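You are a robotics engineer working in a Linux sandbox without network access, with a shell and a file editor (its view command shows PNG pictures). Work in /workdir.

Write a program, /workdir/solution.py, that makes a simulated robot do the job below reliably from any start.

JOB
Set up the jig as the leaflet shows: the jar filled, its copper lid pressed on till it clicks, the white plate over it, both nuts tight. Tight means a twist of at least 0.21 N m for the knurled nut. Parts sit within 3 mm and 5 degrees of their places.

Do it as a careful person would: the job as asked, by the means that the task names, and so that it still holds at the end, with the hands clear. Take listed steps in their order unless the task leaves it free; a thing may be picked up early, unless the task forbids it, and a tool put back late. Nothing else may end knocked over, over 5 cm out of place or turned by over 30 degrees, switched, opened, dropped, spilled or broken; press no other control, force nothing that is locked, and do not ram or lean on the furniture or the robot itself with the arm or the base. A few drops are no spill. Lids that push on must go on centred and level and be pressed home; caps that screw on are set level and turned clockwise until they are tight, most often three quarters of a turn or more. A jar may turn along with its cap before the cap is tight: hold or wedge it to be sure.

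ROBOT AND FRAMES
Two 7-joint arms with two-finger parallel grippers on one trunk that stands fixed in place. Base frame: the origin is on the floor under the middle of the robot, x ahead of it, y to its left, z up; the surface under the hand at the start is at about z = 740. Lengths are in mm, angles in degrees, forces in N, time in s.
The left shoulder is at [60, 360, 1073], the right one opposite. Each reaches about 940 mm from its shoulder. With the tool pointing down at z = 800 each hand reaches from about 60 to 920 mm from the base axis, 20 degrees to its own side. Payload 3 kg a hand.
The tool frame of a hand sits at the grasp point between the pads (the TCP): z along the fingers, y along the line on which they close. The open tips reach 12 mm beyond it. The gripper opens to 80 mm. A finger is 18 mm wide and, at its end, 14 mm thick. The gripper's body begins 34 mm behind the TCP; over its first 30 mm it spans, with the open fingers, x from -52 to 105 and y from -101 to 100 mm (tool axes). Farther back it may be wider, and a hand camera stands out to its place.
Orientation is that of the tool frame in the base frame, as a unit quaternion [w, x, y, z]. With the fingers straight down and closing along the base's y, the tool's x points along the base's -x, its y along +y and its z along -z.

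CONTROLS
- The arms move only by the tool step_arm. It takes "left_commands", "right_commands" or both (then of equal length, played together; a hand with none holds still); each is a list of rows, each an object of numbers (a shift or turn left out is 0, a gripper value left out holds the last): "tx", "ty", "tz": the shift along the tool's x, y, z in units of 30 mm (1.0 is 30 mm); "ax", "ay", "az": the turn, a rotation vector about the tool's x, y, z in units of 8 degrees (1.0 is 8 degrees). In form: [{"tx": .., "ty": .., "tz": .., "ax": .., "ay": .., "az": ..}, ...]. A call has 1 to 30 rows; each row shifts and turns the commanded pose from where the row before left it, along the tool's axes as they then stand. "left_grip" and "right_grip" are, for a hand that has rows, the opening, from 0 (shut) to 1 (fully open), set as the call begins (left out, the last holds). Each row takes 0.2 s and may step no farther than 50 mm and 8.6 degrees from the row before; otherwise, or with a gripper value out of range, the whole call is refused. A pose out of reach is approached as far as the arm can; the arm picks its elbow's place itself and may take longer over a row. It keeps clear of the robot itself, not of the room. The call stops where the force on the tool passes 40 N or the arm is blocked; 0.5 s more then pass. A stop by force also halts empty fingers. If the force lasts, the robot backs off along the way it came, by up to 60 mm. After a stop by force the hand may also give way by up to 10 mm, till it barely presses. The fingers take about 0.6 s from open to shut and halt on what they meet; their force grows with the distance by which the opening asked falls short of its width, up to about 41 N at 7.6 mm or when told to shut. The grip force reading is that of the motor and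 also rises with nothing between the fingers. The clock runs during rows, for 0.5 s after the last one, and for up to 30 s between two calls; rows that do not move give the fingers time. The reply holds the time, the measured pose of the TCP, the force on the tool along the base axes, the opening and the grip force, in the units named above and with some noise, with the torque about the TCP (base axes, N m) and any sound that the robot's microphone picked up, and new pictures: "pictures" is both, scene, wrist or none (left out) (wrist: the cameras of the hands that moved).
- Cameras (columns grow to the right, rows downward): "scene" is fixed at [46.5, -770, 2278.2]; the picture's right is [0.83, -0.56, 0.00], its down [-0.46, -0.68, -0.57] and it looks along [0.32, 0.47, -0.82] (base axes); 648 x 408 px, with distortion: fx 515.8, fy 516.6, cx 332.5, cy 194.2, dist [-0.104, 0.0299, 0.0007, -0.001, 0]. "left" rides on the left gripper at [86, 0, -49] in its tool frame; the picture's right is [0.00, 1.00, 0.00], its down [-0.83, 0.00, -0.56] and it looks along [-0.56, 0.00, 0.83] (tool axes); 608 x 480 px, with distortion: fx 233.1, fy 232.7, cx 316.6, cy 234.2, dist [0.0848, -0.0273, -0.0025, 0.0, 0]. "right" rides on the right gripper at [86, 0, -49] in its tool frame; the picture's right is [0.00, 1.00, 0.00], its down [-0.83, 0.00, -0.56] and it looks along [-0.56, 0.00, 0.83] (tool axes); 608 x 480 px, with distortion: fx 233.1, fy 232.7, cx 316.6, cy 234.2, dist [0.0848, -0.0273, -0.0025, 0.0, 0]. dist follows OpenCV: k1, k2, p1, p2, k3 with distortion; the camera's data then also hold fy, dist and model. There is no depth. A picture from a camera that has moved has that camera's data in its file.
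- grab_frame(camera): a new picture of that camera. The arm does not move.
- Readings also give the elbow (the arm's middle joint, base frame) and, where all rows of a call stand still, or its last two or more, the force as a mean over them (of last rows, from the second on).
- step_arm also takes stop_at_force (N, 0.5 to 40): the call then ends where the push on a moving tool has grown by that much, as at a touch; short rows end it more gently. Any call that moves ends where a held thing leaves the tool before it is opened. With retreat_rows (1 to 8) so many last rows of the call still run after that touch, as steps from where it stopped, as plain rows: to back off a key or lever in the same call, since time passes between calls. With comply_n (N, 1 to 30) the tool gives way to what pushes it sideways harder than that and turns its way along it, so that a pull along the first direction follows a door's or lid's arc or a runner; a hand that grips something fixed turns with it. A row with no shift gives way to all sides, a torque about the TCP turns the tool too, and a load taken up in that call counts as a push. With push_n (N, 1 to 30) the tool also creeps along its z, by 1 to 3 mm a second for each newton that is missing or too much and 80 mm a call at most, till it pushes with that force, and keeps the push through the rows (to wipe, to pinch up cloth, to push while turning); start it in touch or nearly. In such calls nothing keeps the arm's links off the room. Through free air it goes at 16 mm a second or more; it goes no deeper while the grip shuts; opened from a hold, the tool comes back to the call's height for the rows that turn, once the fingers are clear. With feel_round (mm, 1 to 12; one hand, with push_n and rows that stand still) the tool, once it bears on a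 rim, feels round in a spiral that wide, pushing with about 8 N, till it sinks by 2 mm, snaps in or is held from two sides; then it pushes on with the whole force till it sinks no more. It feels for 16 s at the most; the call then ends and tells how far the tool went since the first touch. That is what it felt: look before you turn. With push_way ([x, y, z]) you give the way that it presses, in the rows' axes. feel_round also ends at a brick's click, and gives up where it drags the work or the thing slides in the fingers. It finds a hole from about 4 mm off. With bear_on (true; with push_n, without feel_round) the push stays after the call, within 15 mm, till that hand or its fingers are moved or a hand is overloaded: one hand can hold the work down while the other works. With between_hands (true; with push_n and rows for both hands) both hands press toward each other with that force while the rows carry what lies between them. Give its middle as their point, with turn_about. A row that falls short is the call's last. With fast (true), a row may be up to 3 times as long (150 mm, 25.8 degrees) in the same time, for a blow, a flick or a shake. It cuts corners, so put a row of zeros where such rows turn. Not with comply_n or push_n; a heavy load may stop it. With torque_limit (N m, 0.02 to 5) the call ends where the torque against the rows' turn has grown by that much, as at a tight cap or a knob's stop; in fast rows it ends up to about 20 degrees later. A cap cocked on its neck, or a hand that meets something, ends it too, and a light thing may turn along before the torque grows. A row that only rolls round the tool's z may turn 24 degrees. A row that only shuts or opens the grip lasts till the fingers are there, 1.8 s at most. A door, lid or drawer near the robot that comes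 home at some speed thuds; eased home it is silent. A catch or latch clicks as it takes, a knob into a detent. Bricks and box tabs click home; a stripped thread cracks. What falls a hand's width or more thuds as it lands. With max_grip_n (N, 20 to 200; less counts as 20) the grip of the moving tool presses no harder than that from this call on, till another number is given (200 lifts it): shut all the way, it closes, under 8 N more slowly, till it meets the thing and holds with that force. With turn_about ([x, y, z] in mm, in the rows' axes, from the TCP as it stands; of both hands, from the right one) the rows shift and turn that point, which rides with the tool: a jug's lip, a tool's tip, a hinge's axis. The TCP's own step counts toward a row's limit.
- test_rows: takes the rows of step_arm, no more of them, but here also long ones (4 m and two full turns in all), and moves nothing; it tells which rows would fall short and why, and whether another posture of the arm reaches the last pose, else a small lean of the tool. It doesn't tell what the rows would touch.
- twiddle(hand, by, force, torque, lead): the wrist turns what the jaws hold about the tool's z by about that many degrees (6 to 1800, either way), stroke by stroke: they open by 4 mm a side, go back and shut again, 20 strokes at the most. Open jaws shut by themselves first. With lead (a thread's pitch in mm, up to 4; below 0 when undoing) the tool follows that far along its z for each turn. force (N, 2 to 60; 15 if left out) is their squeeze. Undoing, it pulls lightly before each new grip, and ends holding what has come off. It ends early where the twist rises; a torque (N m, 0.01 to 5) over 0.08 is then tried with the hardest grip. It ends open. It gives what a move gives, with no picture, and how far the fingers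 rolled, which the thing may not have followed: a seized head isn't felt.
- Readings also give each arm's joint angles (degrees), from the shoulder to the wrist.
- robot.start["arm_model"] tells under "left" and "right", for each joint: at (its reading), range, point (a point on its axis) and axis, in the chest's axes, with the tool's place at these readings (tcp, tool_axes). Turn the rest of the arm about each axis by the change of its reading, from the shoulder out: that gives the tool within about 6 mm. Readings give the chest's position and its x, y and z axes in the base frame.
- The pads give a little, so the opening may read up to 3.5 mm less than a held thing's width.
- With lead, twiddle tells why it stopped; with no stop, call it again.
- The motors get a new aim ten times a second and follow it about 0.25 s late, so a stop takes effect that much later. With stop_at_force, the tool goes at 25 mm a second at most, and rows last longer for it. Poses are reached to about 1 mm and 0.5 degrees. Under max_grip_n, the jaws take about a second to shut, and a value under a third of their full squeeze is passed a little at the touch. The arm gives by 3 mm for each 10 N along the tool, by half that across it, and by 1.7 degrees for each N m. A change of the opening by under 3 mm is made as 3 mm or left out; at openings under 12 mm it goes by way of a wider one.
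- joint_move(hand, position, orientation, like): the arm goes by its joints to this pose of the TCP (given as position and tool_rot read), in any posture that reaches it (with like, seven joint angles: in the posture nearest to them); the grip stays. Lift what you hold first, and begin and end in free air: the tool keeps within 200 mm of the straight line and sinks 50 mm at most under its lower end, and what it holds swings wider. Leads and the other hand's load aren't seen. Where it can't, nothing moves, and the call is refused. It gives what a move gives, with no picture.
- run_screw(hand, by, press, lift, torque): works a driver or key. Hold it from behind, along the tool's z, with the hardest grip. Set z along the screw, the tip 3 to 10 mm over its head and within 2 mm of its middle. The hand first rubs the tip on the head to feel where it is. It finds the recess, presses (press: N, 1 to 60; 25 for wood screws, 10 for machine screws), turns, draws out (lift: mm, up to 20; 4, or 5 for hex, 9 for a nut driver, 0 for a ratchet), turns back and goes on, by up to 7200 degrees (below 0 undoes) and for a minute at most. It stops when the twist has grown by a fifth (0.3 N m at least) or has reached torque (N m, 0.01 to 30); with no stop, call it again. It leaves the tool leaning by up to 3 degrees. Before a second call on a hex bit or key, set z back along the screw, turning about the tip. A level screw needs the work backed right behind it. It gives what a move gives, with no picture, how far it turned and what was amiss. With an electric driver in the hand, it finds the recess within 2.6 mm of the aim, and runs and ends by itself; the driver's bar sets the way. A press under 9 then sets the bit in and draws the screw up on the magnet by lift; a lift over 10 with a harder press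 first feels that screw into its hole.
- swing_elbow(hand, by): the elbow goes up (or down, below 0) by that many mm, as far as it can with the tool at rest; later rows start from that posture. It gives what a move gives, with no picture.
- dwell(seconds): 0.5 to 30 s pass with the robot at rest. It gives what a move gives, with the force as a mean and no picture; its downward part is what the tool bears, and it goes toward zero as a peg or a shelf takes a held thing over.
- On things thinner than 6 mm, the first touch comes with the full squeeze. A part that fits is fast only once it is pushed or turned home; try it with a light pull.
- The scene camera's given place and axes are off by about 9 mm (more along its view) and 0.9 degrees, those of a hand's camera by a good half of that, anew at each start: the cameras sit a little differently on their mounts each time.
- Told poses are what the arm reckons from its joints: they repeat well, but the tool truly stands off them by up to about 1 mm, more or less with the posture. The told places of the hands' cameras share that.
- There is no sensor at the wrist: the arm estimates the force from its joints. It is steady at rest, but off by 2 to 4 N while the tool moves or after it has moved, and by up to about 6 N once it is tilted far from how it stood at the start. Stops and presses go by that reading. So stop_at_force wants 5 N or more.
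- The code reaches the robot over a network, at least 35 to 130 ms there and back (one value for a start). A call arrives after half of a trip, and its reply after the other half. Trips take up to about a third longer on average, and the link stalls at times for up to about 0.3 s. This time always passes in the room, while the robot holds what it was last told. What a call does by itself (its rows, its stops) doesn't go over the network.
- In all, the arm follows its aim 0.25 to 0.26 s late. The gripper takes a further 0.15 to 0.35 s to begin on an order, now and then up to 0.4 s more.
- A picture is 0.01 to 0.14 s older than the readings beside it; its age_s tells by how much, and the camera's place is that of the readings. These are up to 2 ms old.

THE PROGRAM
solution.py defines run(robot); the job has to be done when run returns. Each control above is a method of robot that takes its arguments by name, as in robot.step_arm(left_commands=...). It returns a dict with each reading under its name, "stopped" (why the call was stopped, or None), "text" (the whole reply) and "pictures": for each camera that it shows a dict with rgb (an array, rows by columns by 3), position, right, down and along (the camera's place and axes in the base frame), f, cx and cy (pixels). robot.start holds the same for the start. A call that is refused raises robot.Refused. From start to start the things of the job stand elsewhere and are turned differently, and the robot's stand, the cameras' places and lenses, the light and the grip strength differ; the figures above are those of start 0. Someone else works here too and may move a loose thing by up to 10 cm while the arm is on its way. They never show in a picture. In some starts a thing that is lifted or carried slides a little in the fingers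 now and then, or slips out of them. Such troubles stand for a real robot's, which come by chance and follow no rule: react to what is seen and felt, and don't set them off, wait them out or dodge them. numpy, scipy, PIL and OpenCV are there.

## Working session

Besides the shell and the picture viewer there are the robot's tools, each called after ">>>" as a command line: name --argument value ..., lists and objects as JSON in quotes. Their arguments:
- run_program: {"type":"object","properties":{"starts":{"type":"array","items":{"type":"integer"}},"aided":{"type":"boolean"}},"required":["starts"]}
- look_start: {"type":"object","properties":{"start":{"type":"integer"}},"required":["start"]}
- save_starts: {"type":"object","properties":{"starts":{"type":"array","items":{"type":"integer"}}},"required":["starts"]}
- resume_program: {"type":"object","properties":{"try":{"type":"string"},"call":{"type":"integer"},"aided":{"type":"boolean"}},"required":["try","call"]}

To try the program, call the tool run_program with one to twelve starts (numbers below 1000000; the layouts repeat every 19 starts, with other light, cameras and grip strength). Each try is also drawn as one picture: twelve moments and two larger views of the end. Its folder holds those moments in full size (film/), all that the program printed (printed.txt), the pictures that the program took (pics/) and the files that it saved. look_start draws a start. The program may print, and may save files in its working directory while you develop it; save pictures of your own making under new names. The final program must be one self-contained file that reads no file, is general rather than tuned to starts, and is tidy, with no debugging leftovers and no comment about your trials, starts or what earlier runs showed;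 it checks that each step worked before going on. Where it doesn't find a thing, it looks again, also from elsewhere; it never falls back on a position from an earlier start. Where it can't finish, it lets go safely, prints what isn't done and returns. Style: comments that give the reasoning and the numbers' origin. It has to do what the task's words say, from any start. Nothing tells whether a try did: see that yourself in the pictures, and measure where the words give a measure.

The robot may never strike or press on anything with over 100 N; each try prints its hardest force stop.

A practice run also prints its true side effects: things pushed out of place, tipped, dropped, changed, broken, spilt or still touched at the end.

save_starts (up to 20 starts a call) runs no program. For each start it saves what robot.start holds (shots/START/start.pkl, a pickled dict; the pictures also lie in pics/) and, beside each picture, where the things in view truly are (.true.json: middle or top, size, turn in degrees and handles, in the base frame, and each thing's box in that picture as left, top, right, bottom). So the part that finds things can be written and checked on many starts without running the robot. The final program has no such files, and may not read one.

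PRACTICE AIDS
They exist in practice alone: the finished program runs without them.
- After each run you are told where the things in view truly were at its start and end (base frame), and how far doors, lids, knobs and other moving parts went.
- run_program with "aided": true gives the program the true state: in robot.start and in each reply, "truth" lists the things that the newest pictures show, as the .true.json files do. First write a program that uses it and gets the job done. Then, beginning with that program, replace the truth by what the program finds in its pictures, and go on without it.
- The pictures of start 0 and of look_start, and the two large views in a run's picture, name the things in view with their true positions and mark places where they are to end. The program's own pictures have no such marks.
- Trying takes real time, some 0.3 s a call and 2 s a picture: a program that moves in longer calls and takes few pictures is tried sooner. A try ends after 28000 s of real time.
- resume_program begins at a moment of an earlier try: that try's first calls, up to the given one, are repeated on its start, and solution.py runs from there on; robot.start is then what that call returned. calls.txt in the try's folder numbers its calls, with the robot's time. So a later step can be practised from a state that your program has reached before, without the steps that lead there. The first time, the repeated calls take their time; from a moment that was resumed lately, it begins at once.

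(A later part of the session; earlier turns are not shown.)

```bash
cd /workdir && sed -n 1,380p src/p5.py
```

```text
# ---------------------------------------------------------------------------
# What is where
# ---------------------------------------------------------------------------
class Bench:
    """The jig, the leaflet, the plate's rest, the parts that are in place and those that lie loose."""

    def __init__(self, jig, leaflet):
        self.jig, self.leaflet, self.rest = jig, leaflet, None
        self.loose, self.placed = [], []
        self.needed = {"ring": 1, "jar": 1, "bundle": 3, "lid": 1, "spacer": 2, "plate": 1, "washer": 2, "nut": 2}

    def in_place(self, kind):
        return [p for p in self.placed if p.kind == kind]

    def missing(self):
        return {k: n - sum(p.kind == k for p in self.loose + self.placed) for k, n in self.needed.items()}

    def over_base(self, points, margin=0.0):
        return np.all(abs((points[..., :2] - self.jig.centre[:2]) @ spin(self.jig.yaw)[:2, :2]) < np.add(BASE_HALF, margin), -1)

    def cloud(self, but=None):
        """Points on everything that the hand has to keep clear of."""
        jig = self.jig
        clouds = [block(at(jig.centre, TABLE), BASE_HALF, BASE_TOP - TABLE, jig.yaw), self.leaflet.points]
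        for side in (1, -1):
            clouds += [tube(at(jig.post(side), BASE_TOP), POST_RADIUS, SHOULDER - BASE_TOP),
                       tube(at(jig.post(side), SHOULDER), STUD_RADIUS, STUD_TOP - SHOULDER)]
        if self.rest:
            clouds.append(block(at(self.rest.foot, TABLE), REST_HALF, REST_HEIGHT, self.rest.yaw))
        for part in self.loose + self.placed:
            if part is not but:
                clouds.append(part.surface())
            if part.kind == "plate" and part in self.placed:    # the hand comes from above: nothing under it is free
                rim = part.surface()[np.any(abs(SKIN["plate"][:, :2]) == PLATE_HALF, 1)][::4]
                clouds += [rim - drop * UP for drop in range(20, 140, 20)]
        return np.vstack(clouds)

    def obstacles(self, near, but=None):
        cloud = self.cloud(but)
        # The hand widens upward: low things matter only near the fingers.
        return cloud[np.linalg.norm(cloud[:, :2] - near[:2], axis=1) < 190 + 0.7 * (cloud[:, 2] - TABLE)]

    def ground(self, points):
        """The height of the flat top that a part would come to rest on there."""
        z = np.where(self.over_base(points), BASE_TOP, TABLE)
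        z[np.linalg.norm(points[..., :2] - self.jig.centre[:2], axis=-1) < DISC_RADIUS] = DISC_TOP
        for part in self.placed + self.loose:
            top = {"jar": JAR_FLOOR, "lid": 1.5, "plate": part.height}.get(part.kind)
            if top and part.tilt < 3:
                z = np.where(part.covers(points, -2), np.maximum(z, part.foot[2] + top), z)
        return z

    def in_sight(self, part, view):
        """Whether nothing stands between the camera and a part."""
        ray = np.linspace(part.middle, view.place, 60)
        return cKDTree(self.cloud(but=part)).query(ray[ray[:, 2] > part.middle[2] + 8])[0].min(initial=99) > 12

    def add(self, part, views):
        part = part.raised(TABLE)
        if part.kind == "jar":
            part = with_label(part, views_of(part.middle, views, 8))
        if part.kind == "plate" and abs(part.foot[2] - TABLE - REST_HEIGHT) < 3 and not self.rest:
            self.rest = part
        self.loose.append(part)

    def recheck(self, views, centre, radius):
        """Forget the loose parts near a place that the views no longer show where they were."""
        for part in list(self.loose):
            near = [v for v in views_of(part.middle, views) if self.in_sight(part, v)]
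            if len(near) >= 2 and apart(part.middle, centre) < radius:
                fitted, share = fit_part(part, near, 3)
                if share < 0.85 * ENOUGH[part.kind][1] or apart(fitted.middle, part.middle) > 3:
                    self.loose.remove(part)

    def strays(self, views, centre, radius, kind):
        """Patches of a kind's colour near a place that nothing known explains, the likeliest first."""
        def free(grid):
            return ~np.any([self.leaflet.covers(grid), self.over_base(grid, 1) & (COLOUR[kind] == "dark") & (self.ground(grid) < 800)]
                           + [p.covers(grid, 1) for p in self.loose + self.placed if COLOUR[p.kind] == COLOUR[kind]], 0)

        spots = spot_parts(views, kind, [(c - radius, c + radius) for c in centre[:2]], free, self.ground)
        return [(score, guess) for score, guess in spots if score > 0.6 * ENOUGH[kind][0]]

    def clear_spots(self, part, arm):
        """A few places on the table, near a part and within an arm's easy reach, with room for it and the hand."""
        spots = table_grid((-150, 121), (-520, 521), 15.0).reshape(-1, 2) + self.jig.centre[:2]
        room = cKDTree(self.cloud(but=part)[:, :2]).query(spots)[0] - max(part.radius, part.height / 2)
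        cost = (300 / np.clip(room, 1, 110) + 0.004 * np.linalg.norm(spots - part.middle[:2], axis=1)
                + 0.02 * np.maximum(np.linalg.norm(spots - arm.shoulder[:2], axis=1) - 660, 0)
                + 0.03 * np.maximum(self.jig.centre[0] - 110 - spots[:, 0], 0))     # the table's edge is near
        return [(100 - score, at(spot, TABLE)) for score, spot in peaks(100 - cost, spots, 80, 60, 3)]


# ---------------------------------------------------------------------------
# Handling the parts
# ---------------------------------------------------------------------------
class Retry(Exception):
    """A step went wrong in a way that a fresh look at a place may mend."""

    def __init__(self, reason, place):
        super().__init__(reason)
        self.place = place


# A way of setting a part down: what it costs, where its foot goes, the hand's yaw, the part's axis.
Seat = collections.namedtuple("Seat", "cost foot yaw axis", defaults=[UP])


# A honeycomb of places to try, nearest first. The jaws centre a part between them, so it reaches farther along them.
DABS = sorted((np.array([1.5 * (i + j % 2 / 2), 1.3 * j, 0]) for i in range(-6, 7) for j in range(-3, 4)),
              key=lambda d: np.hypot(d[0] / 1.6, d[1]))[:40]


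class Handler:
    def __init__(self, robot):
        self.robot = robot
        self.left, self.right = self.arms = Arm(robot, "left"), Arm(robot, "right")
        self.bench = self.working = self.grip = None
        self.doubted = False

    def note(self, *words):
        pass

    # ----- moving about --------------------------------------------------

    def park(self, arm):
        arm.rise(STUD_TOP + 50 + max(hang(arm.axes)))
        arm.move(np.array([640, 520 * arm.side, 1080.0]), np.zeros(3))

    def travel(self, arm, position, angles):
        """With an empty hand: up, then across. One arm works at a time; the other waits by its shoulder."""
        if self.working is not arm:
            self.park(self.left if arm is self.right else self.right)
            self.working = arm
        for _ in range(2):
            if arm.wound_up():
                self.note("UNWIND", arm.joints)
                self.park(arm)
                arm.unwind()
                self.note("UNWOUND", arm.joints)
            clear = STUD_TOP + 23 + max(*hang(arm.axes), *hang(tool_axes(*angles)))
            arm.rise(clear)
            arrived = arm.move(at(position, max(position[2], clear)), np.array(angles, float), opening=80)
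            if not arm.wound_up():
                break
        if not arrived:
            raise Retry(f"the {arm.name} arm was stopped ({arm.stopped or 'out of reach'})", position)

    # ----- looking -------------------------------------------------------

    def glance(self, arm, position, yaw):
        """A picture from there, or from as near as the arm reaches."""
        self.travel(arm, arm.within_reach(position, tool_axes(yaw), 12), (yaw, 0, 0))
        return arm.look()

    def get_bearings(self):
        """Find the jig, calibrate both cameras on it, and find the leaflet and the parts."""
        spots = [spot_jig(View(self.robot.start["pictures"][a.name])) for a in self.arms]
        for arm, x, y in ((self.left, 600, 100), (self.right, 600, -200), (self.left, 600, 350)):
            if max(score for score, _ in spots) < 0.6:
                spots.append(spot_jig(self.glance(arm, (x, y, 1100), 0)))
        score, rough = max(spots, key=lambda s: s[0])
        if score < 0.45:
            raise Failed("the jig was not found")
        views, facing_leaflet = [], []
        for arm in self.arms:
            def tour(stops):
                return [self.glance(arm, rough.centre + (dx, dy * arm.side, z), yaw * arm.side).picture
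                        for dx, dy, z, yaw in stops]

            pictures = tour(((-150, 40, 1090, 0), (-60, 0, 980, 0), (0, 0, 980, 70), (0, 60, 980, -90), (-20, 20, 980, -175)))
            arm.mount, arm.jig, share = calibrate(pictures)
            if share < 0.6:
                pictures += tour(((-30, 0, 1030, -135), (-30, 30, 1030, -45), (-30, 0, 1030, 35)))
                arm.mount, arm.jig, share = calibrate(pictures)
            if share < 0.5:
                raise Failed(f"the {arm.name} camera could not be calibrated")
            pictures += tour(((20, 250, 1000, -175), (0, 380, 1000, -90), (10, 260, 1000, 0), (-120, 260, 1000, 0)))
            own = [View(p, arm.mount) for p in pictures]
            views += own
            facing_leaflet += own[:2] + own[-2:]
        self.bench = Bench(self.right.jig, Leaflet(facing_leaflet, self.right.jig))
        for part in find_parts(views, lambda g: self.bench.over_base(g, 1) | self.bench.leaflet.covers(g), self.bench.needed):
            self.bench.add(part, views)

    def nearer(self, place):
        return self.left if place[1] > self.bench.jig.centre[1] else self.right

    def look_round(self, arm, place, height):
        """Pictures from four sides, with the TCP at a height over a place or as near as it can get."""
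        views, obstacles = [], self.bench.obstacles(place)
        for yaw in sorted(arm.mid_yaw + np.array([-120, -40, 40, 120]), reverse=bool(arm.angles[0] > arm.mid_yaw)):
            axes = tool_axes(yaw)
            above = arm.within_reach(at(place, max(height, TRAVEL + 20)), axes, 12)
            self.travel(arm, above, (yaw, 0, 0))
            for z in np.arange(height, TRAVEL, 20):
                if arm.awkwardness(at(above, z), axes, yaw, 80, obstacles, 15) < 3:
                    arm.move(at(above, z))
                    break
            views.append(arm.look())
        return views

    def survey(self, centre, radius=200.0):
        """Look at an area from four sides, then closely at whatever might be a missing part."""
        bench = self.bench
        views = self.look_round(self.nearer(centre), centre, 1000)
        bench.recheck(views, centre, radius)
        for kind in SIZE:
            for score, guess in bench.strays(views, centre, radius, kind)[:3] if bench.missing()[kind] > 0 else ():
                if bench.missing()[kind] < 1 or any(p.covers(guess.middle) for p in bench.loose if p.kind == kind):
                    continue
                # From this height the part fills about a fifth of the picture, and the tips clear it however it lies.
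                close = self.look_round(self.nearer(guess.foot), guess.foot, guess.foot[2] + 45 + 1.6 * np.hypot(guess.radius, guess.height / 2))
                rivals = [k for group in ALIKE if kind in group for k in group if bench.missing()[k] > 0]
                _, part, colour, share = max((any_pose(Part(k, guess.foot, guess.axes), close, bench.ground) for k in rivals), key=lambda f: f[0])
                self.note("stray", part, f"z{part.middle[2]:.1f} t{part.tilt:.0f} spot {score:.2f} colour {colour:.2f} share {share:.2f} |",
                          *(f"{f[1].tilt:.0f}:{f[0]:.2f}" for f in any_pose.dbg))
                known = any(np.linalg.norm(p.middle - part.middle) < part.radius for p in bench.loose + bench.placed if p.kind == part.kind)
                if share > 0.75 * ENOUGH[part.kind][1] and colour > ENOUGH[part.kind][0] and not known:
                    bench.add(part, close)
        self.note("survey", centre, [f"{p} z{p.middle[2]:.0f} t{p.tilt:.0f}" for p in bench.loose if apart(p.foot, centre) < 270], {k: n for k, n in bench.missing().items() if n})

    def find_all(self, kind, near):
        """Search the table, from a place outward, for as long as a part of this kind is missing."""
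        places = [self.bench.jig.centre + (dx, dy, 0) for dy in (-260, 260, 0, -520, 520) for dx in (-110, 130)]
        for place in sorted(places, key=lambda p: apart(p, near)):
            if self.bench.missing()[kind] > 0:
                self.survey(place)

    # ----- planning ------------------------------------------------------

    def plan(self, parts, seats, snug=False):
        """The least awkward part, grip and seat. seats(grip, part) gives those to try, the best first for each yaw."""
        best, known, around = (np.inf, None, None, None), {}, {}

        def possible(grip, part):
            key = (grip.arm, round(grip.lean), *grip.offset.round(), part.kind == "jar" and grip.yaw)
            if key not in known:
                found = {}
                for seat in seats(grip, part):
                    spot = (*seat.foot[:2].round(), seat.yaw)
                    if spot not in found:
                        if spot[:2] not in around:
                            around[spot[:2]] = self.bench.obstacles(seat.foot, but=part if len(parts) == 1 else None)
                        # In a snug place the fingers may come to a touch, as they open by only 1 mm there.
                        cost = grip.arm.awkwardness(*grip.pose(*seat[1:]), seat.yaw, HELD_WIDTH[part.kind] + 2 if snug
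                                                    else max(grip.release, HELD_WIDTH[part.kind]), around[spot[:2]], 0 if snug else 1)
                        if cost < np.inf:
                            found[spot] = seat._replace(cost=seat.cost + cost * (0.2 if snug else 1))
                known[key] = list(found.values())
            return known[key]

        for part, arm in itertools.product(parts, self.arms):
            if apart(part.middle, arm.shoulder) > 1000:
                continue
            obstacles = self.bench.obstacles(part.middle, but=part)
            for posed in [part] + [part.reversed()] * (part.kind in REVERSIBLE and part.tilt > 60):
                for grip in sorted(grips_on(posed, arm), key=lambda g: g.cost):
                    # What lies far out leaves few ways of holding it, so it gets the first and roomiest seat.
                    cost = grip.cost + 0.05 * min(1000 - apart(part.middle, arm.shoulder), 230) * snug
                    if cost < best[0]:
                        pose = *grip.pose(posed.foot, grip.yaw, posed.axis), grip.yaw
                        pick = arm.awkwardness(*pose, grip.opening, obstacles)
                        if pick == np.inf:
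                            pick, grip.opening = 3 + arm.awkwardness(*pose, grip.release, obstacles), grip.release
                        if clearances(*pose[:2], HELD_WIDTH[part.kind], obstacles)[0] < 0:     # they would close on something else too
                            pick = np.inf
                        cost += pick
                    if cost < best[0]:
                        for seat in possible(grip, posed if posed is not part else part):
                            total = cost + seat.cost + 0.008 * abs(seat.yaw - grip.yaw) + 0.002 * apart(seat.foot, part.foot)
                            if total < best[0]:
                                best = (total, (part, posed), grip, seat)
        if best[1]:
            self.note("plan", best[1][1], f"tilt {best[1][1].tilt:.0f} cost {best[0]:.1f}", best[2].arm.name, f"yaw {best[2].yaw:.0f} lean {best[2].lean:.0f}", best[2].offset, best[3].foot, round(best[3].yaw), best[3].axis)
        return best

    # ----- taking and setting down ---------------------------------------

    def pick(self, known, part, grip):
        """Close in on a part and grip it, looking again at every stage as someone may have moved it."""
        arm, kind, bench = grip.arm, part.kind, self.bench
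        tcp, angles = grip.on(part)
        self.travel(arm, at(tcp, TRAVEL + 20), angles)
        views, tilted = [], part.tilt % 180 > 0.5
        for stage in range(3):
            tcp, angles = grip.on(part)
            if stage == 1:
                above = at(tcp, max(tcp[2] + 45, part.surface()[:, 2].max() + 25))
                arm.move(above, angles, opening=grip.opening)
                arm.settle(above, angles, 0.6)
            elif stage == 2 and arm.lower(tcp[2]) and arm.position[2] > tcp[2] + 1.5:
                bench.loose.remove(known)
                raise Retry(f"the hand met something over the {part}", part.middle)
            views.append(arm.look())
            fitted, share = fit_part(part, views, 5 if stage == 0 else 2, 1.0 if tilted else 0.7, 3 if tilted else 0.01)
            alone = fit_part(fitted, views[-1:], 1.5)[1]
            self.note("look", stage, fitted.middle, round(share, 2), round(alone, 2))
            if stage < 2 and (alone < 0.7 * ENOUGH[kind][1] or apart(fitted.middle, known.middle) > 8):
                bench.loose.remove(known)
                raise Retry(f"the {known} is not where it was", known.middle)
            if stage == 0 and not self.doubted:
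                for other in bench.loose:
                    shown = colour_at(other, views[0]) if other is not known and apart(other.foot, tcp) < 260 else None
                    if shown is not None and shown < 0.2 and other.kind != "plate" and bench.in_sight(other, views[0]):
                        self.doubted = True
                        raise Retry(f"the {other} is not where it was", other.middle)
            if alone > 0.7 * ENOUGH[kind][1]:
                if kind == "plate":
                    grip.yaw += wrap(fitted.yaw - grip.yaw, 180)
                part = fitted
        self.doubted = False
        tcp, angles = grip.on(part)
        arm.settle(at(tcp, arm.aim[2]), angles)
        arm.jaws(80 if kind == "lid" else 0, 20 if kind == "bundle" else 200)
        self.note("grip", arm.width, arm.position, arm.force)
        bench.loose.remove(known)
        if not self.holds(grip):
            arm.jaws(grip.opening)
            raise Retry(f"the jaws missed the {part}", part.middle)
        # The jaws centre the part between them, but along them it stays where it stood.
        grip.offset[[0, 2]] = ((arm.position - part.foot) @ frame_about(part.axis, grip.yaw))[[0, 2]]
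        self.grip = grip

    def holds(self, grip):
        return (abs(grip.arm.width - HELD_WIDTH[grip.kind]) < {"jar": 1.1, "bundle": 5.0}.get(grip.kind, 3.0)
                and "left the tool" not in grip.arm.stopped)

    def check_held(self):
        grip = self.grip
        if not self.holds(grip):
            self.grip, place = None, grip.held().middle
            self.note("SLIP", grip.kind, grip.arm.width, grip.held().foot, grip.arm.stopped[:30])
            grip.arm.jaws(grip.release)
            raise Retry(f"the {grip.kind} slipped from the fingers", place)

    def carry(self, seat, gap):
        """Carry the held part to `gap` over a seat. Gives the height of the TCP at which it sits there."""
        grip, bench = self.grip, self.bench
        arm = grip.arm

        def target():
            position, axes = grip.pose(*seat[1:])
            return position + gap * UP, tool_angles(axes, seat.yaw)

        def risk(points):   # what falls on the jig is hard to get at, what falls near the table's edge is lost
            return 1 + 2 * bench.over_base(points, 10) + np.maximum(bench.jig.centre[0] - 130 - points[:, 0], 0) / 20

        way = low_way(grip, *target(), bench.cloud(), risk)
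        self.note("way", len(way[0]), "top", round(way[0][:, 2].max() - way[0][-1, 2]), "high rows", np.sum(way[0][:, 2] - grip.offset[2] > 800))
        arrived = arm.follow(*way)
        self.check_held()
        if not arrived:
            raise Retry(f"the {arm.name} arm was stopped ({arm.stopped or 'out of reach'})", arm.position)
        if grip.kind != "bundle":
            self.look_at_load()
        arm.settle(*target(), 0.4)
        self.check_held()
        return target()[0][2] - gap

    def look_at_load(self):
        """The part may have slid down in the fingers. The ring and the jar, pinched at one side, also sag or swivel."""
        grip, arm = self.grip, self.grip.arm
        held, view, pinched = grip.held(), arm.look(), grip.kind in ("ring", "jar")
        part, share = max((fit_part(Part(held.kind, held.foot - slide * UP, held.axes), [view], 3, 3, 3 if pinched else 0.01)
                           for slide in (0, 4, 8, 12)), key=lambda f: f[1])
        self.note("INHAND", grip.kind, held.middle, "seen", (part.foot - held.foot) @ spin(arm.angles[0]), round(part.tilt, 1), round(share, 2))
        if share > ENOUGH[grip.kind][1] and (pinched or part.foot[2] < held.foot[2] - 3):
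            part = part if pinched else Part(held.kind, at(held.foot, part.foot[2]), held.axes)
            grip.offset, grip.stance = (arm.position - part.foot) @ part.axes, part.axes.T @ arm.axes

    def lower_into(self, z, slack, over, play):
        """Lower the held part to z, or till it rests. If it catches on the way, dab round for the way in.

        Rubbing it round would twist it in the fingers. play is how far (mm) it may be off and still go in.
        """
        arm = self.grip.arm
        middle, angles, dabs = arm.aim.copy(), arm.angles.copy(), enumerate(DABS)
```

```bash
cd /workdir && sed -n 380,760p src/p5.py
```

```text
        middle, angles, dabs = arm.aim.copy(), arm.angles.copy(), enumerate(DABS)
        while arm.lower(z - over) and arm.position[2] > z + slack:
            self.check_held()
            caught = arm.position[2]
            self.note("caught", arm.position, round(caught - z, 1))
            for n, dab in dabs:
                spot = middle + play * spin(angles[0]) @ dab
                # 4 mm past the touch is a push of about 6 N. The plate may also be out of line by half a degree.
                way = [at(arm.aim, caught + 3)] * 2 + [at(spot, caught + h) for h in (3, 3, 0, -4)]
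                arm.follow(way, [angles + (0.5 * ((n + 1) % 3 - 1), 0, 0)] * 6)
                self.check_held()
                if arm.position[2] < caught - 2.6:
                    self.note("dabbed", n, dab, arm.position)
                    break
            else:
                raise Retry(f"the {self.grip.kind} did not go in", arm.position)
        self.check_held()
        self.note("touch", arm.position, round(arm.position[2] - z, 1), arm.force)

    def let_go(self):
        grip, self.grip = self.grip, None
        grip.arm.jaws(grip.release)
        grip.arm.rise(grip.arm.aim[2] + 25, step=13)
        grip.arm.anchor()       # a push leaves the pose asked for deeper than the one measured

    def table_seats(self, grip, part, leans, spots):
        """Ways of setting a part on the table with its axis leaning by given angles."""
        for (cost, spot), lean in itertools.product(spots, leans):
            depth = -(SKIN[part.kind] @ turn([0, lean, 0])[2]).min()
            for yaw in grip.arm.yaws(15):
                axis = spin(yaw) @ turn([0, lean, 0])[:, 2]
                # A lying part is next taken with the wrist over its top end, which should be toward the robot.
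                away = 3 * (1 + axis @ unit(at(spot - grip.arm.shoulder, 0))) * (abs(lean) > 45)
                yield Seat(cost + away + 0.2 * abs(wrap(lean, 90)), spot + depth * UP - at(axis, 0) * part.height / 2, yaw, axis)

    def set_down(self, seat):
        arm = self.grip.arm
        arm.lower(self.carry(seat, 12) - 5)
        self.check_held()
        self.let_go()

    def put_aside(self):
        """Set the held part down on the table, so that the hand is free."""
        grip = self.grip
        part, cloud = grip.held(), self.bench.cloud()
        grip.arm.rise(grip.arm.aim[2] + 12)
        seats = [s._replace(cost=s.cost + 0.008 * abs(s.yaw - grip.arm.angles[0])
                            + grip.arm.awkwardness(*grip.pose(*s[1:]), s.yaw, grip.opening, self.bench.obstacles(s.foot)))
                 for s in self.table_seats(grip, part, (0, 90 * np.sign(grip.lean)), self.bench.clear_spots(part, grip.arm)[:2])]
        seat = min(seats, key=lambda s: s.cost, default=None)
        if seat is None or seat.cost == np.inf:
            grip.arm.lower(TABLE + TIP)
            self.let_go()
        else:
            self.set_down(seat)
        return grip.arm.position

    def relay(self, parts):
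        """Set a part that cannot be put in place from where it lies down anew: upright, or else a step nearer to it."""
        for part in parts:
            spots = {arm: self.bench.clear_spots(part, arm) for arm in self.arms}
            for leans in ((0, 8, -8), (90, -90, 100, -100, 107, -107))[:1 + (90 in RESTS[part.kind] and part.tilt > 30)]:
                _, found, grip, seat = self.plan([part], lambda g, p: self.table_seats(g, p, leans, spots[g.arm]))
                if found:
                    self.pick(*found, grip)
                    self.set_down(seat)
                    self.survey(seat.foot)
                    return
        raise Failed(f"the hand cannot get at the {parts[0]}")

    def fetch(self, kind, seats, snug=False):
        """Grip a part so that it can be put in one of the seats. Gives that seat."""
        for _ in range(4):
            self.find_all(kind, self.working.position)
            parts = [p for p in self.bench.loose if p.kind == kind]
            # One that has fallen into the jar would be in the way of the others.
            parts = [p for p in parts if apart(p.middle, self.bench.jig.centre) < DISC_RADIUS] or parts
            if not parts:
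                raise Failed(f"no {kind} was found")
            _, found, grip, seat = self.plan(parts, seats, snug)
            if found:
                self.pick(*found, grip)
                return seat
            self.relay(parts)
        raise Failed(f"no way was found to put the {kind} in place")


# ---------------------------------------------------------------------------
# The job
# ---------------------------------------------------------------------------
# Where each part's foot comes to rest: the heights of the stack, added up.
SEAT = {"ring": BASE_TOP, "jar": DISC_TOP, "bundle": DISC_TOP + JAR_FLOOR, "lid": DISC_TOP + 131,
        "spacer": SHOULDER, "plate": SHOULDER + 25, "washer": SHOULDER + 35, "nut": SHOULDER + 43}
NUT_LOOSE = STUD_TOP - 8        # a nut slides down this far before its thread takes

# A step of the job. One that puts a part in place is done when `count` parts of its kind are in place.
Step = collections.namedtuple("Step", "name act side kind count", defaults=[0, None, 1])


class Job(Handler):
    def __init__(self, robot):
        super().__init__(robot)
        self.offsets = {}       # how far each kind of part was last seen to stand off its place
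        self.run_down_nuts = set()

    def place_of(self, kind, arm, side=0):
        """Where a part belongs, as this arm's own camera has measured the jig."""
        return at(arm.jig.post(side), SEAT[kind] + arm.jig.rise)

    def measure(self, kind, arm, side=0, views=None):
        """Fit a part in its place. Gives it and the views, or None if it is not there."""
        foot = self.place_of(kind, arm, side)
        if kind == "nut" and side not in self.run_down_nuts:
            foot[2] += NUT_LOOSE - SEAT["nut"]
        views = views or self.look_round(arm, foot, TRAVEL + 10)
        part, share = fit_part(Part(kind, foot, spin(arm.jig.yaw + 90)), views, 4, 0.7, 0.01)
        self.note("confirm", kind, part.foot - foot, round(part.tilt, 1), round(share, 2), len(views))
        if share > 0.8 * ENOUGH[kind][1] and np.linalg.norm(part.foot - foot) < 4.5:
            self.offsets[kind] = at(part.foot - foot, 0)
            return part
        return None

    def confirm(self, kind, side=0):
        """Look at a part that has just been let go: on the hand's way up and, in doubt, from all round."""
        arm = self.working
        views = [arm.look()]
        arm.rise(TRAVEL + 20)
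        part = self.measure(kind, arm, side, views + [arm.look()]) or self.measure(kind, arm, side)
        if not part:
            raise Retry(f"the {kind} is not in its place", self.place_of(kind, arm, side))
        self.bench.placed.append(part)

    def put_ring(self, _):
        seat = self.fetch("ring", lambda g, _: [Seat(0, self.place_of("ring", g.arm), yaw) for yaw in g.arm.yaws(7.5)])
        self.lower_into(self.carry(seat, 16), 2.8, 4, 1.2)
        self.let_go()
        self.confirm("ring")

    def put_jar(self, _):
        def label_to_front(grip, jar):
            label = bearing(jar.axes[:, 0] @ frame_about(jar.axis, grip.yaw))
            yaw = grip.arm.mid_yaw + wrap(self.bench.jig.yaw + 180 - label - grip.arm.mid_yaw)
            return [Seat(0, self.place_of("jar", grip.arm) + self.offsets["ring"], yaw)]

        seat = self.fetch("jar", label_to_front)
        self.lower_into(self.carry(seat, 28), 7, 4, 1.2)
        self.let_go()
        self.confirm("jar")
        self.look_into_jar()

    def look_into_jar(self):
        """Measure the jar and see which bundles stand in it: each one that goes in can shift the others."""
        arm, bench = self.working, self.bench
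        views = self.look_round(arm, arm.jig.centre, TRAVEL + 10)
        jar = self.measure("jar", arm, views=views)
        if not jar:
            raise Failed("the jar does not stand in the ring")
        bench.placed = [p for p in bench.placed if p.kind not in ("jar", "bundle")] + [jar]
        bench.loose = [p for p in bench.loose if not jar.covers(p.middle)]
        bundles = bundles_in(jar, views)
        self.note("confirm", "bundles", [b.foot for b in bundles])
        for bundle in bundles:      # one that has dropped into the middle leaves no room for the rest
            (bench.placed if len(bundles) == 3 or apart(bundle.foot, jar.foot) > 20 else bench.loose).append(bundle)

    def places_in_jar(self):
        """Places for the next bundle, from the jar's middle, with the least gap that each leaves to those after it."""
        middle = at(self.working.jig.centre, 0) + self.offsets["jar"]
        inside = [at(p.foot, 0) - middle for p in self.bench.in_place("bundle")]
        # Beside the studs the hand gets lowest with the bundles at about 30, 150 and 270 degrees.
        ways = np.arange(0, 360, 3) if inside else (33, 36, 144, 147)
        spots = np.array([r * heading(self.bench.jig.yaw + way) for r in (26, 28) for way in ways])
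        gaps = np.min([np.linalg.norm(spots - p, axis=1) - BUNDLE_WIDTH for p in inside] + [np.full(len(spots), 5.0)], 0)
        if len(inside) == 1:
            gaps = np.minimum(gaps, np.max(np.minimum(np.linalg.norm(spots - spots[:, None], axis=-1) - BUNDLE_WIDTH, gaps), 1))
        wanted = (gaps > gaps.max() - 1.5) & (np.linalg.norm(spots, axis=1) > 27 * (len(inside) < 2))
        return list(zip(spots[wanted], gaps[wanted]))

    def put_bundle(self, _):
        places, before = self.places_in_jar(), len(self.bench.in_place("bundle"))

        def lowest(grip, _):
            """The hand stops at the jar's rim, so the bundle has to be let go a little over the floor."""
            middle = self.place_of("bundle", grip.arm) + self.offsets["jar"]
            return [Seat(fall - 2 * gap, middle + spot + fall * UP, yaw) for spot, gap in places
                    for skew in (0, 10, -10) for yaw in grip.arm.yaws(180, round(bearing(spot)) + skew)
                    for fall in (8, 11, 14, 18, 24, 32, 40)] * bool(abs(grip.lean) < 33)

        seat = self.fetch("bundle", lowest, snug=True)
        self.lower_into(self.carry(seat, SEAT["jar"] + SIZE["jar"][1] + 14 - seat.foot[2]), 14, 3, 1.5)
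        self.let_go()
        self.look_into_jar()
        if len(self.bench.in_place("bundle")) <= before:
            raise Retry("the bundle does not stand in the jar", seat.foot)

    def put_lid(self, _):
        seat = self.fetch("lid", lambda g, _: [Seat(0, self.place_of("lid", g.arm) + self.offsets["jar"], yaw)
                                               for yaw in g.arm.yaws(7.5)] * bool(abs(g.lean) < 1))
        arm = self.working
        z, clicks = self.carry(seat, 24), arm.clicks
        self.lower_into(z, 5, 6, 1.0)
        for push in (22, 30, 30):
            arm.press(push, 8)
            self.note("push", arm.position, round(arm.position[2] - z, 1), arm.force)
            if arm.clicks > clicks:
                break
        else:
            raise Failed("the lid did not click")
        # The push bends the arm and drags the jar aside: ease off before letting go.
        arm.press(3, 10)
        self.note("ease", arm.position, arm.force)
        self.let_go()
        self.confirm("lid")

    def true_up_jar(self, _):
        """The jar has 2.6 mm of play and may have turned a little: set it right by its lid."""
        arm = self.left
        front = at(arm.jig.centre + 115 * arm.jig.front, 920)
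        for _ in range(4):
            lid = self.measure("lid", arm)
            if not lid:
                raise Failed("the lid does not sit on the jar")
            shift = -self.offsets["lid"]
            self.travel(arm, front, (arm.jig.yaw, 0, 0))
            arm.move(front)
            twist = -(label_skew(Part("jar", self.place_of("jar", arm) - shift, spin(arm.jig.yaw + 180)), arm.look()) or 0)
            self.note("true up", shift, round(twist, 1))
            if np.linalg.norm(shift) < 1.3 and abs(twist) < 2:
                return
            tcp, angles = at(lid.foot, SEAT["lid"] + arm.jig.rise + TIP + 4), np.array([arm.mid_yaw + 60, 0, 0])
            self.travel(arm, at(tcp, TRAVEL), angles)
            arm.move(tcp + 30 * UP, opening=OPENINGS["lid"][0])
            arm.lower(tcp[2])
            arm.settle(tcp, angles)
            arm.jaws(80)
            arm.anchor()
            arm.settle(arm.position + shift, arm.angles + (twist, 0, 0))
            arm.jaws(OPENINGS["lid"][1])
            arm.rise(arm.aim[2] + 25, step=13)

    def put_plate(self, _):
        seat = self.fetch("plate", lambda g, _: [Seat(0, self.place_of("plate", g.arm), yaw) for yaw in g.arm.yaws(180, g.arm.jig.yaw + 90)])
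        self.lower_into(self.carry(seat, STUD_TOP + 14 - seat.foot[2]), 15, 4, 0.6)
        self.let_go()
        self.confirm("plate")

    def put_on_stud(self, kind, side):
        rest = NUT_LOOSE if kind == "nut" else SEAT[kind]

        def lowest(grip, _):
            """As low on the stud as the hand gets, and at least 10 mm down it."""
            foot = self.place_of(kind, grip.arm, side) + (rest - SEAT[kind]) * UP
            return [Seat(0.1 * fall, foot + fall * UP, yaw) for yaw in grip.arm.yaws(15)
                    for fall in {"spacer": (12, 24, 36, 48), "washer": (0, 6, 13), "nut": (0,)}[kind]] * bool(abs(grip.lean) < 53)

        seat = self.fetch(kind, lowest)
        z = self.carry(seat, STUD_TOP + 14 - seat.foot[2])
        self.lower_into(z, STUD_TOP - 4 - seat.foot[2], 4 if seat.foot[2] < rest + 3 else 0, 0.6)
        self.let_go()
        self.confirm(kind, side)

    def over_nut(self, arm, side, foot):
        """Bring the open jaws round the head of the nut whose foot is at this height."""
        nut, angles = at(arm.jig.post(side), foot + arm.jig.rise), np.array([arm.mid_yaw, 0, 0])
        self.travel(arm, at(nut, TRAVEL), angles)
        arm.move(nut + 40 * UP, opening=42)
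        arm.settle(nut + 40 * UP, angles)
        arm.lower(nut[2] + 16)

    def run_down(self, side):
        arm = self.left if side > 0 else self.right
        self.over_nut(arm, side, NUT_LOOSE)
        for _ in range(7):      # it takes 6.4 turns of the M8 thread; a call makes about two and a half
            arm.read(self.robot.twiddle(hand=arm.name, by=1800, force=20, torque=0.35, lead=1.25))
            arm.anchor()
            self.note("twiddle", arm.position, arm.angles, arm.width, arm.stopped, [l for l in arm.text.split("\n") if "roll" in l])
            if arm.stopped:
                break
        arm.rise(arm.aim[2] + 25, step=13)
        self.run_down_nuts.add(side)
        self.confirm("nut", side)
        self.bench.placed.pop()

    def tighten(self, side):
        """Turn the nut on with the hardest grip till the twist has grown by 0.4 N m: the reading ripples by 0.12."""
        arm = self.left if side > 0 else self.right
        self.over_nut(arm, side, SEAT["nut"])
        start = arm.angles.copy()
        for _ in range(4):
            arm.jaws(0)
            before = arm.torque[2]
            arm.play([{"az": 0.4}] * 20, torque_limit=0.4)
            self.note("twist", arm.width, round(arm.torque[2] - before, 2), arm.stopped[:90], round(start[0] - tool_angles(arm.axes, start[0])[0]))
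            stopped = arm.stopped
            arm.jaws(42)
            arm.anchor()
            if stopped:
                break
            arm.move(arm.aim, start)
        arm.rise(arm.aim[2] + 25, step=13)
        if not stopped:
            raise Failed("the nut keeps turning")

    def steps(self):
        """In the leaflet's order."""
        sides = ((-1, "right", 1), (1, "left", 2))

        def on_studs(kind):
            return [Step(f"the {name} {kind}", lambda s: self.put_on_stud(kind, s), side, kind, n) for side, name, n in sides]

        return [Step("the ring", self.put_ring, 0, "ring"), Step("the jar", self.put_jar, 0, "jar"),
                *(Step(f"bundle {n}", self.put_bundle, 0, "bundle", n) for n in (1, 2, 3)),
                Step("the lid", self.put_lid, 0, "lid"), Step("truing up the jar", self.true_up_jar),
                *on_studs("spacer"), Step("the plate", self.put_plate, 0, "plate"), *on_studs("washer"), *on_studs("nut"),
                *(Step(f"running down the {name} nut", self.run_down, side) for side, name, _ in sides),
                *(Step(f"tightening the {name} nut", self.tighten, side) for side, name, _ in sides)]

    def dropped_in(self, step, place):
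        """Whether a part that was lost near its place has fallen into it."""
        bench = self.bench
        if apart(place, bench.jig.post(step.side)) < 90:
            if step.kind == "bundle":
                self.look_into_jar()
            elif len(bench.in_place(step.kind)) < step.count:
                part = self.measure(step.kind, self.working, step.side)
                if part:    # the lid still wants its push
                    (bench.loose if step.kind == "lid" else bench.placed).append(part)
        return len(bench.in_place(step.kind)) >= step.count

    def attempt(self, step):
        """Do a step. After a mishap: free the hand, look at the place, and go at it again."""
        kind, place = step.kind, None
        for _ in range(8):
            try:
                if self.grip:
                    place = self.put_aside()
                if kind and place is not None and not self.dropped_in(step, place):
                    self.survey(place)
                if not kind:
                    return step.act(step.side)
                while len(self.bench.in_place(kind)) < step.count:
                    step.act(step.side)
                return None
            except Retry as trouble:
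                print(f"{step.name}: {trouble}; looking again")
                place = trouble.place
        raise Failed("it went wrong again and again")

    def stand_down(self):
        """Leave nothing in the hand, and the hands clear of the jig."""
        if self.grip and self.grip.kind == "lid" and self.grip.held().foot[2] > SEAT["lid"] - 3:
            self.let_go()       # it is on the jar, and may be fast
        with contextlib.suppress(Retry, self.robot.Refused):
            if self.grip:
                self.put_aside()
        if self.grip:
            self.grip.arm.lower(TABLE + TIP + TIP_GAP)
            self.let_go()
        if self.working:
            self.park(self.working)

    def run(self):
        steps = self.steps()
        try:
            self.get_bearings()
            while steps:
                self.note("==", steps[0].name)
                self.attempt(steps[0])
                steps.pop(0)
        except (Failed, Retry, self.robot.Refused) as trouble:
            print(f"Stopped: {trouble}. Not done: {', '.join(step.name for step in steps)}.")
        self.stand_down()


def run(robot):
    Job(robot).run()
```

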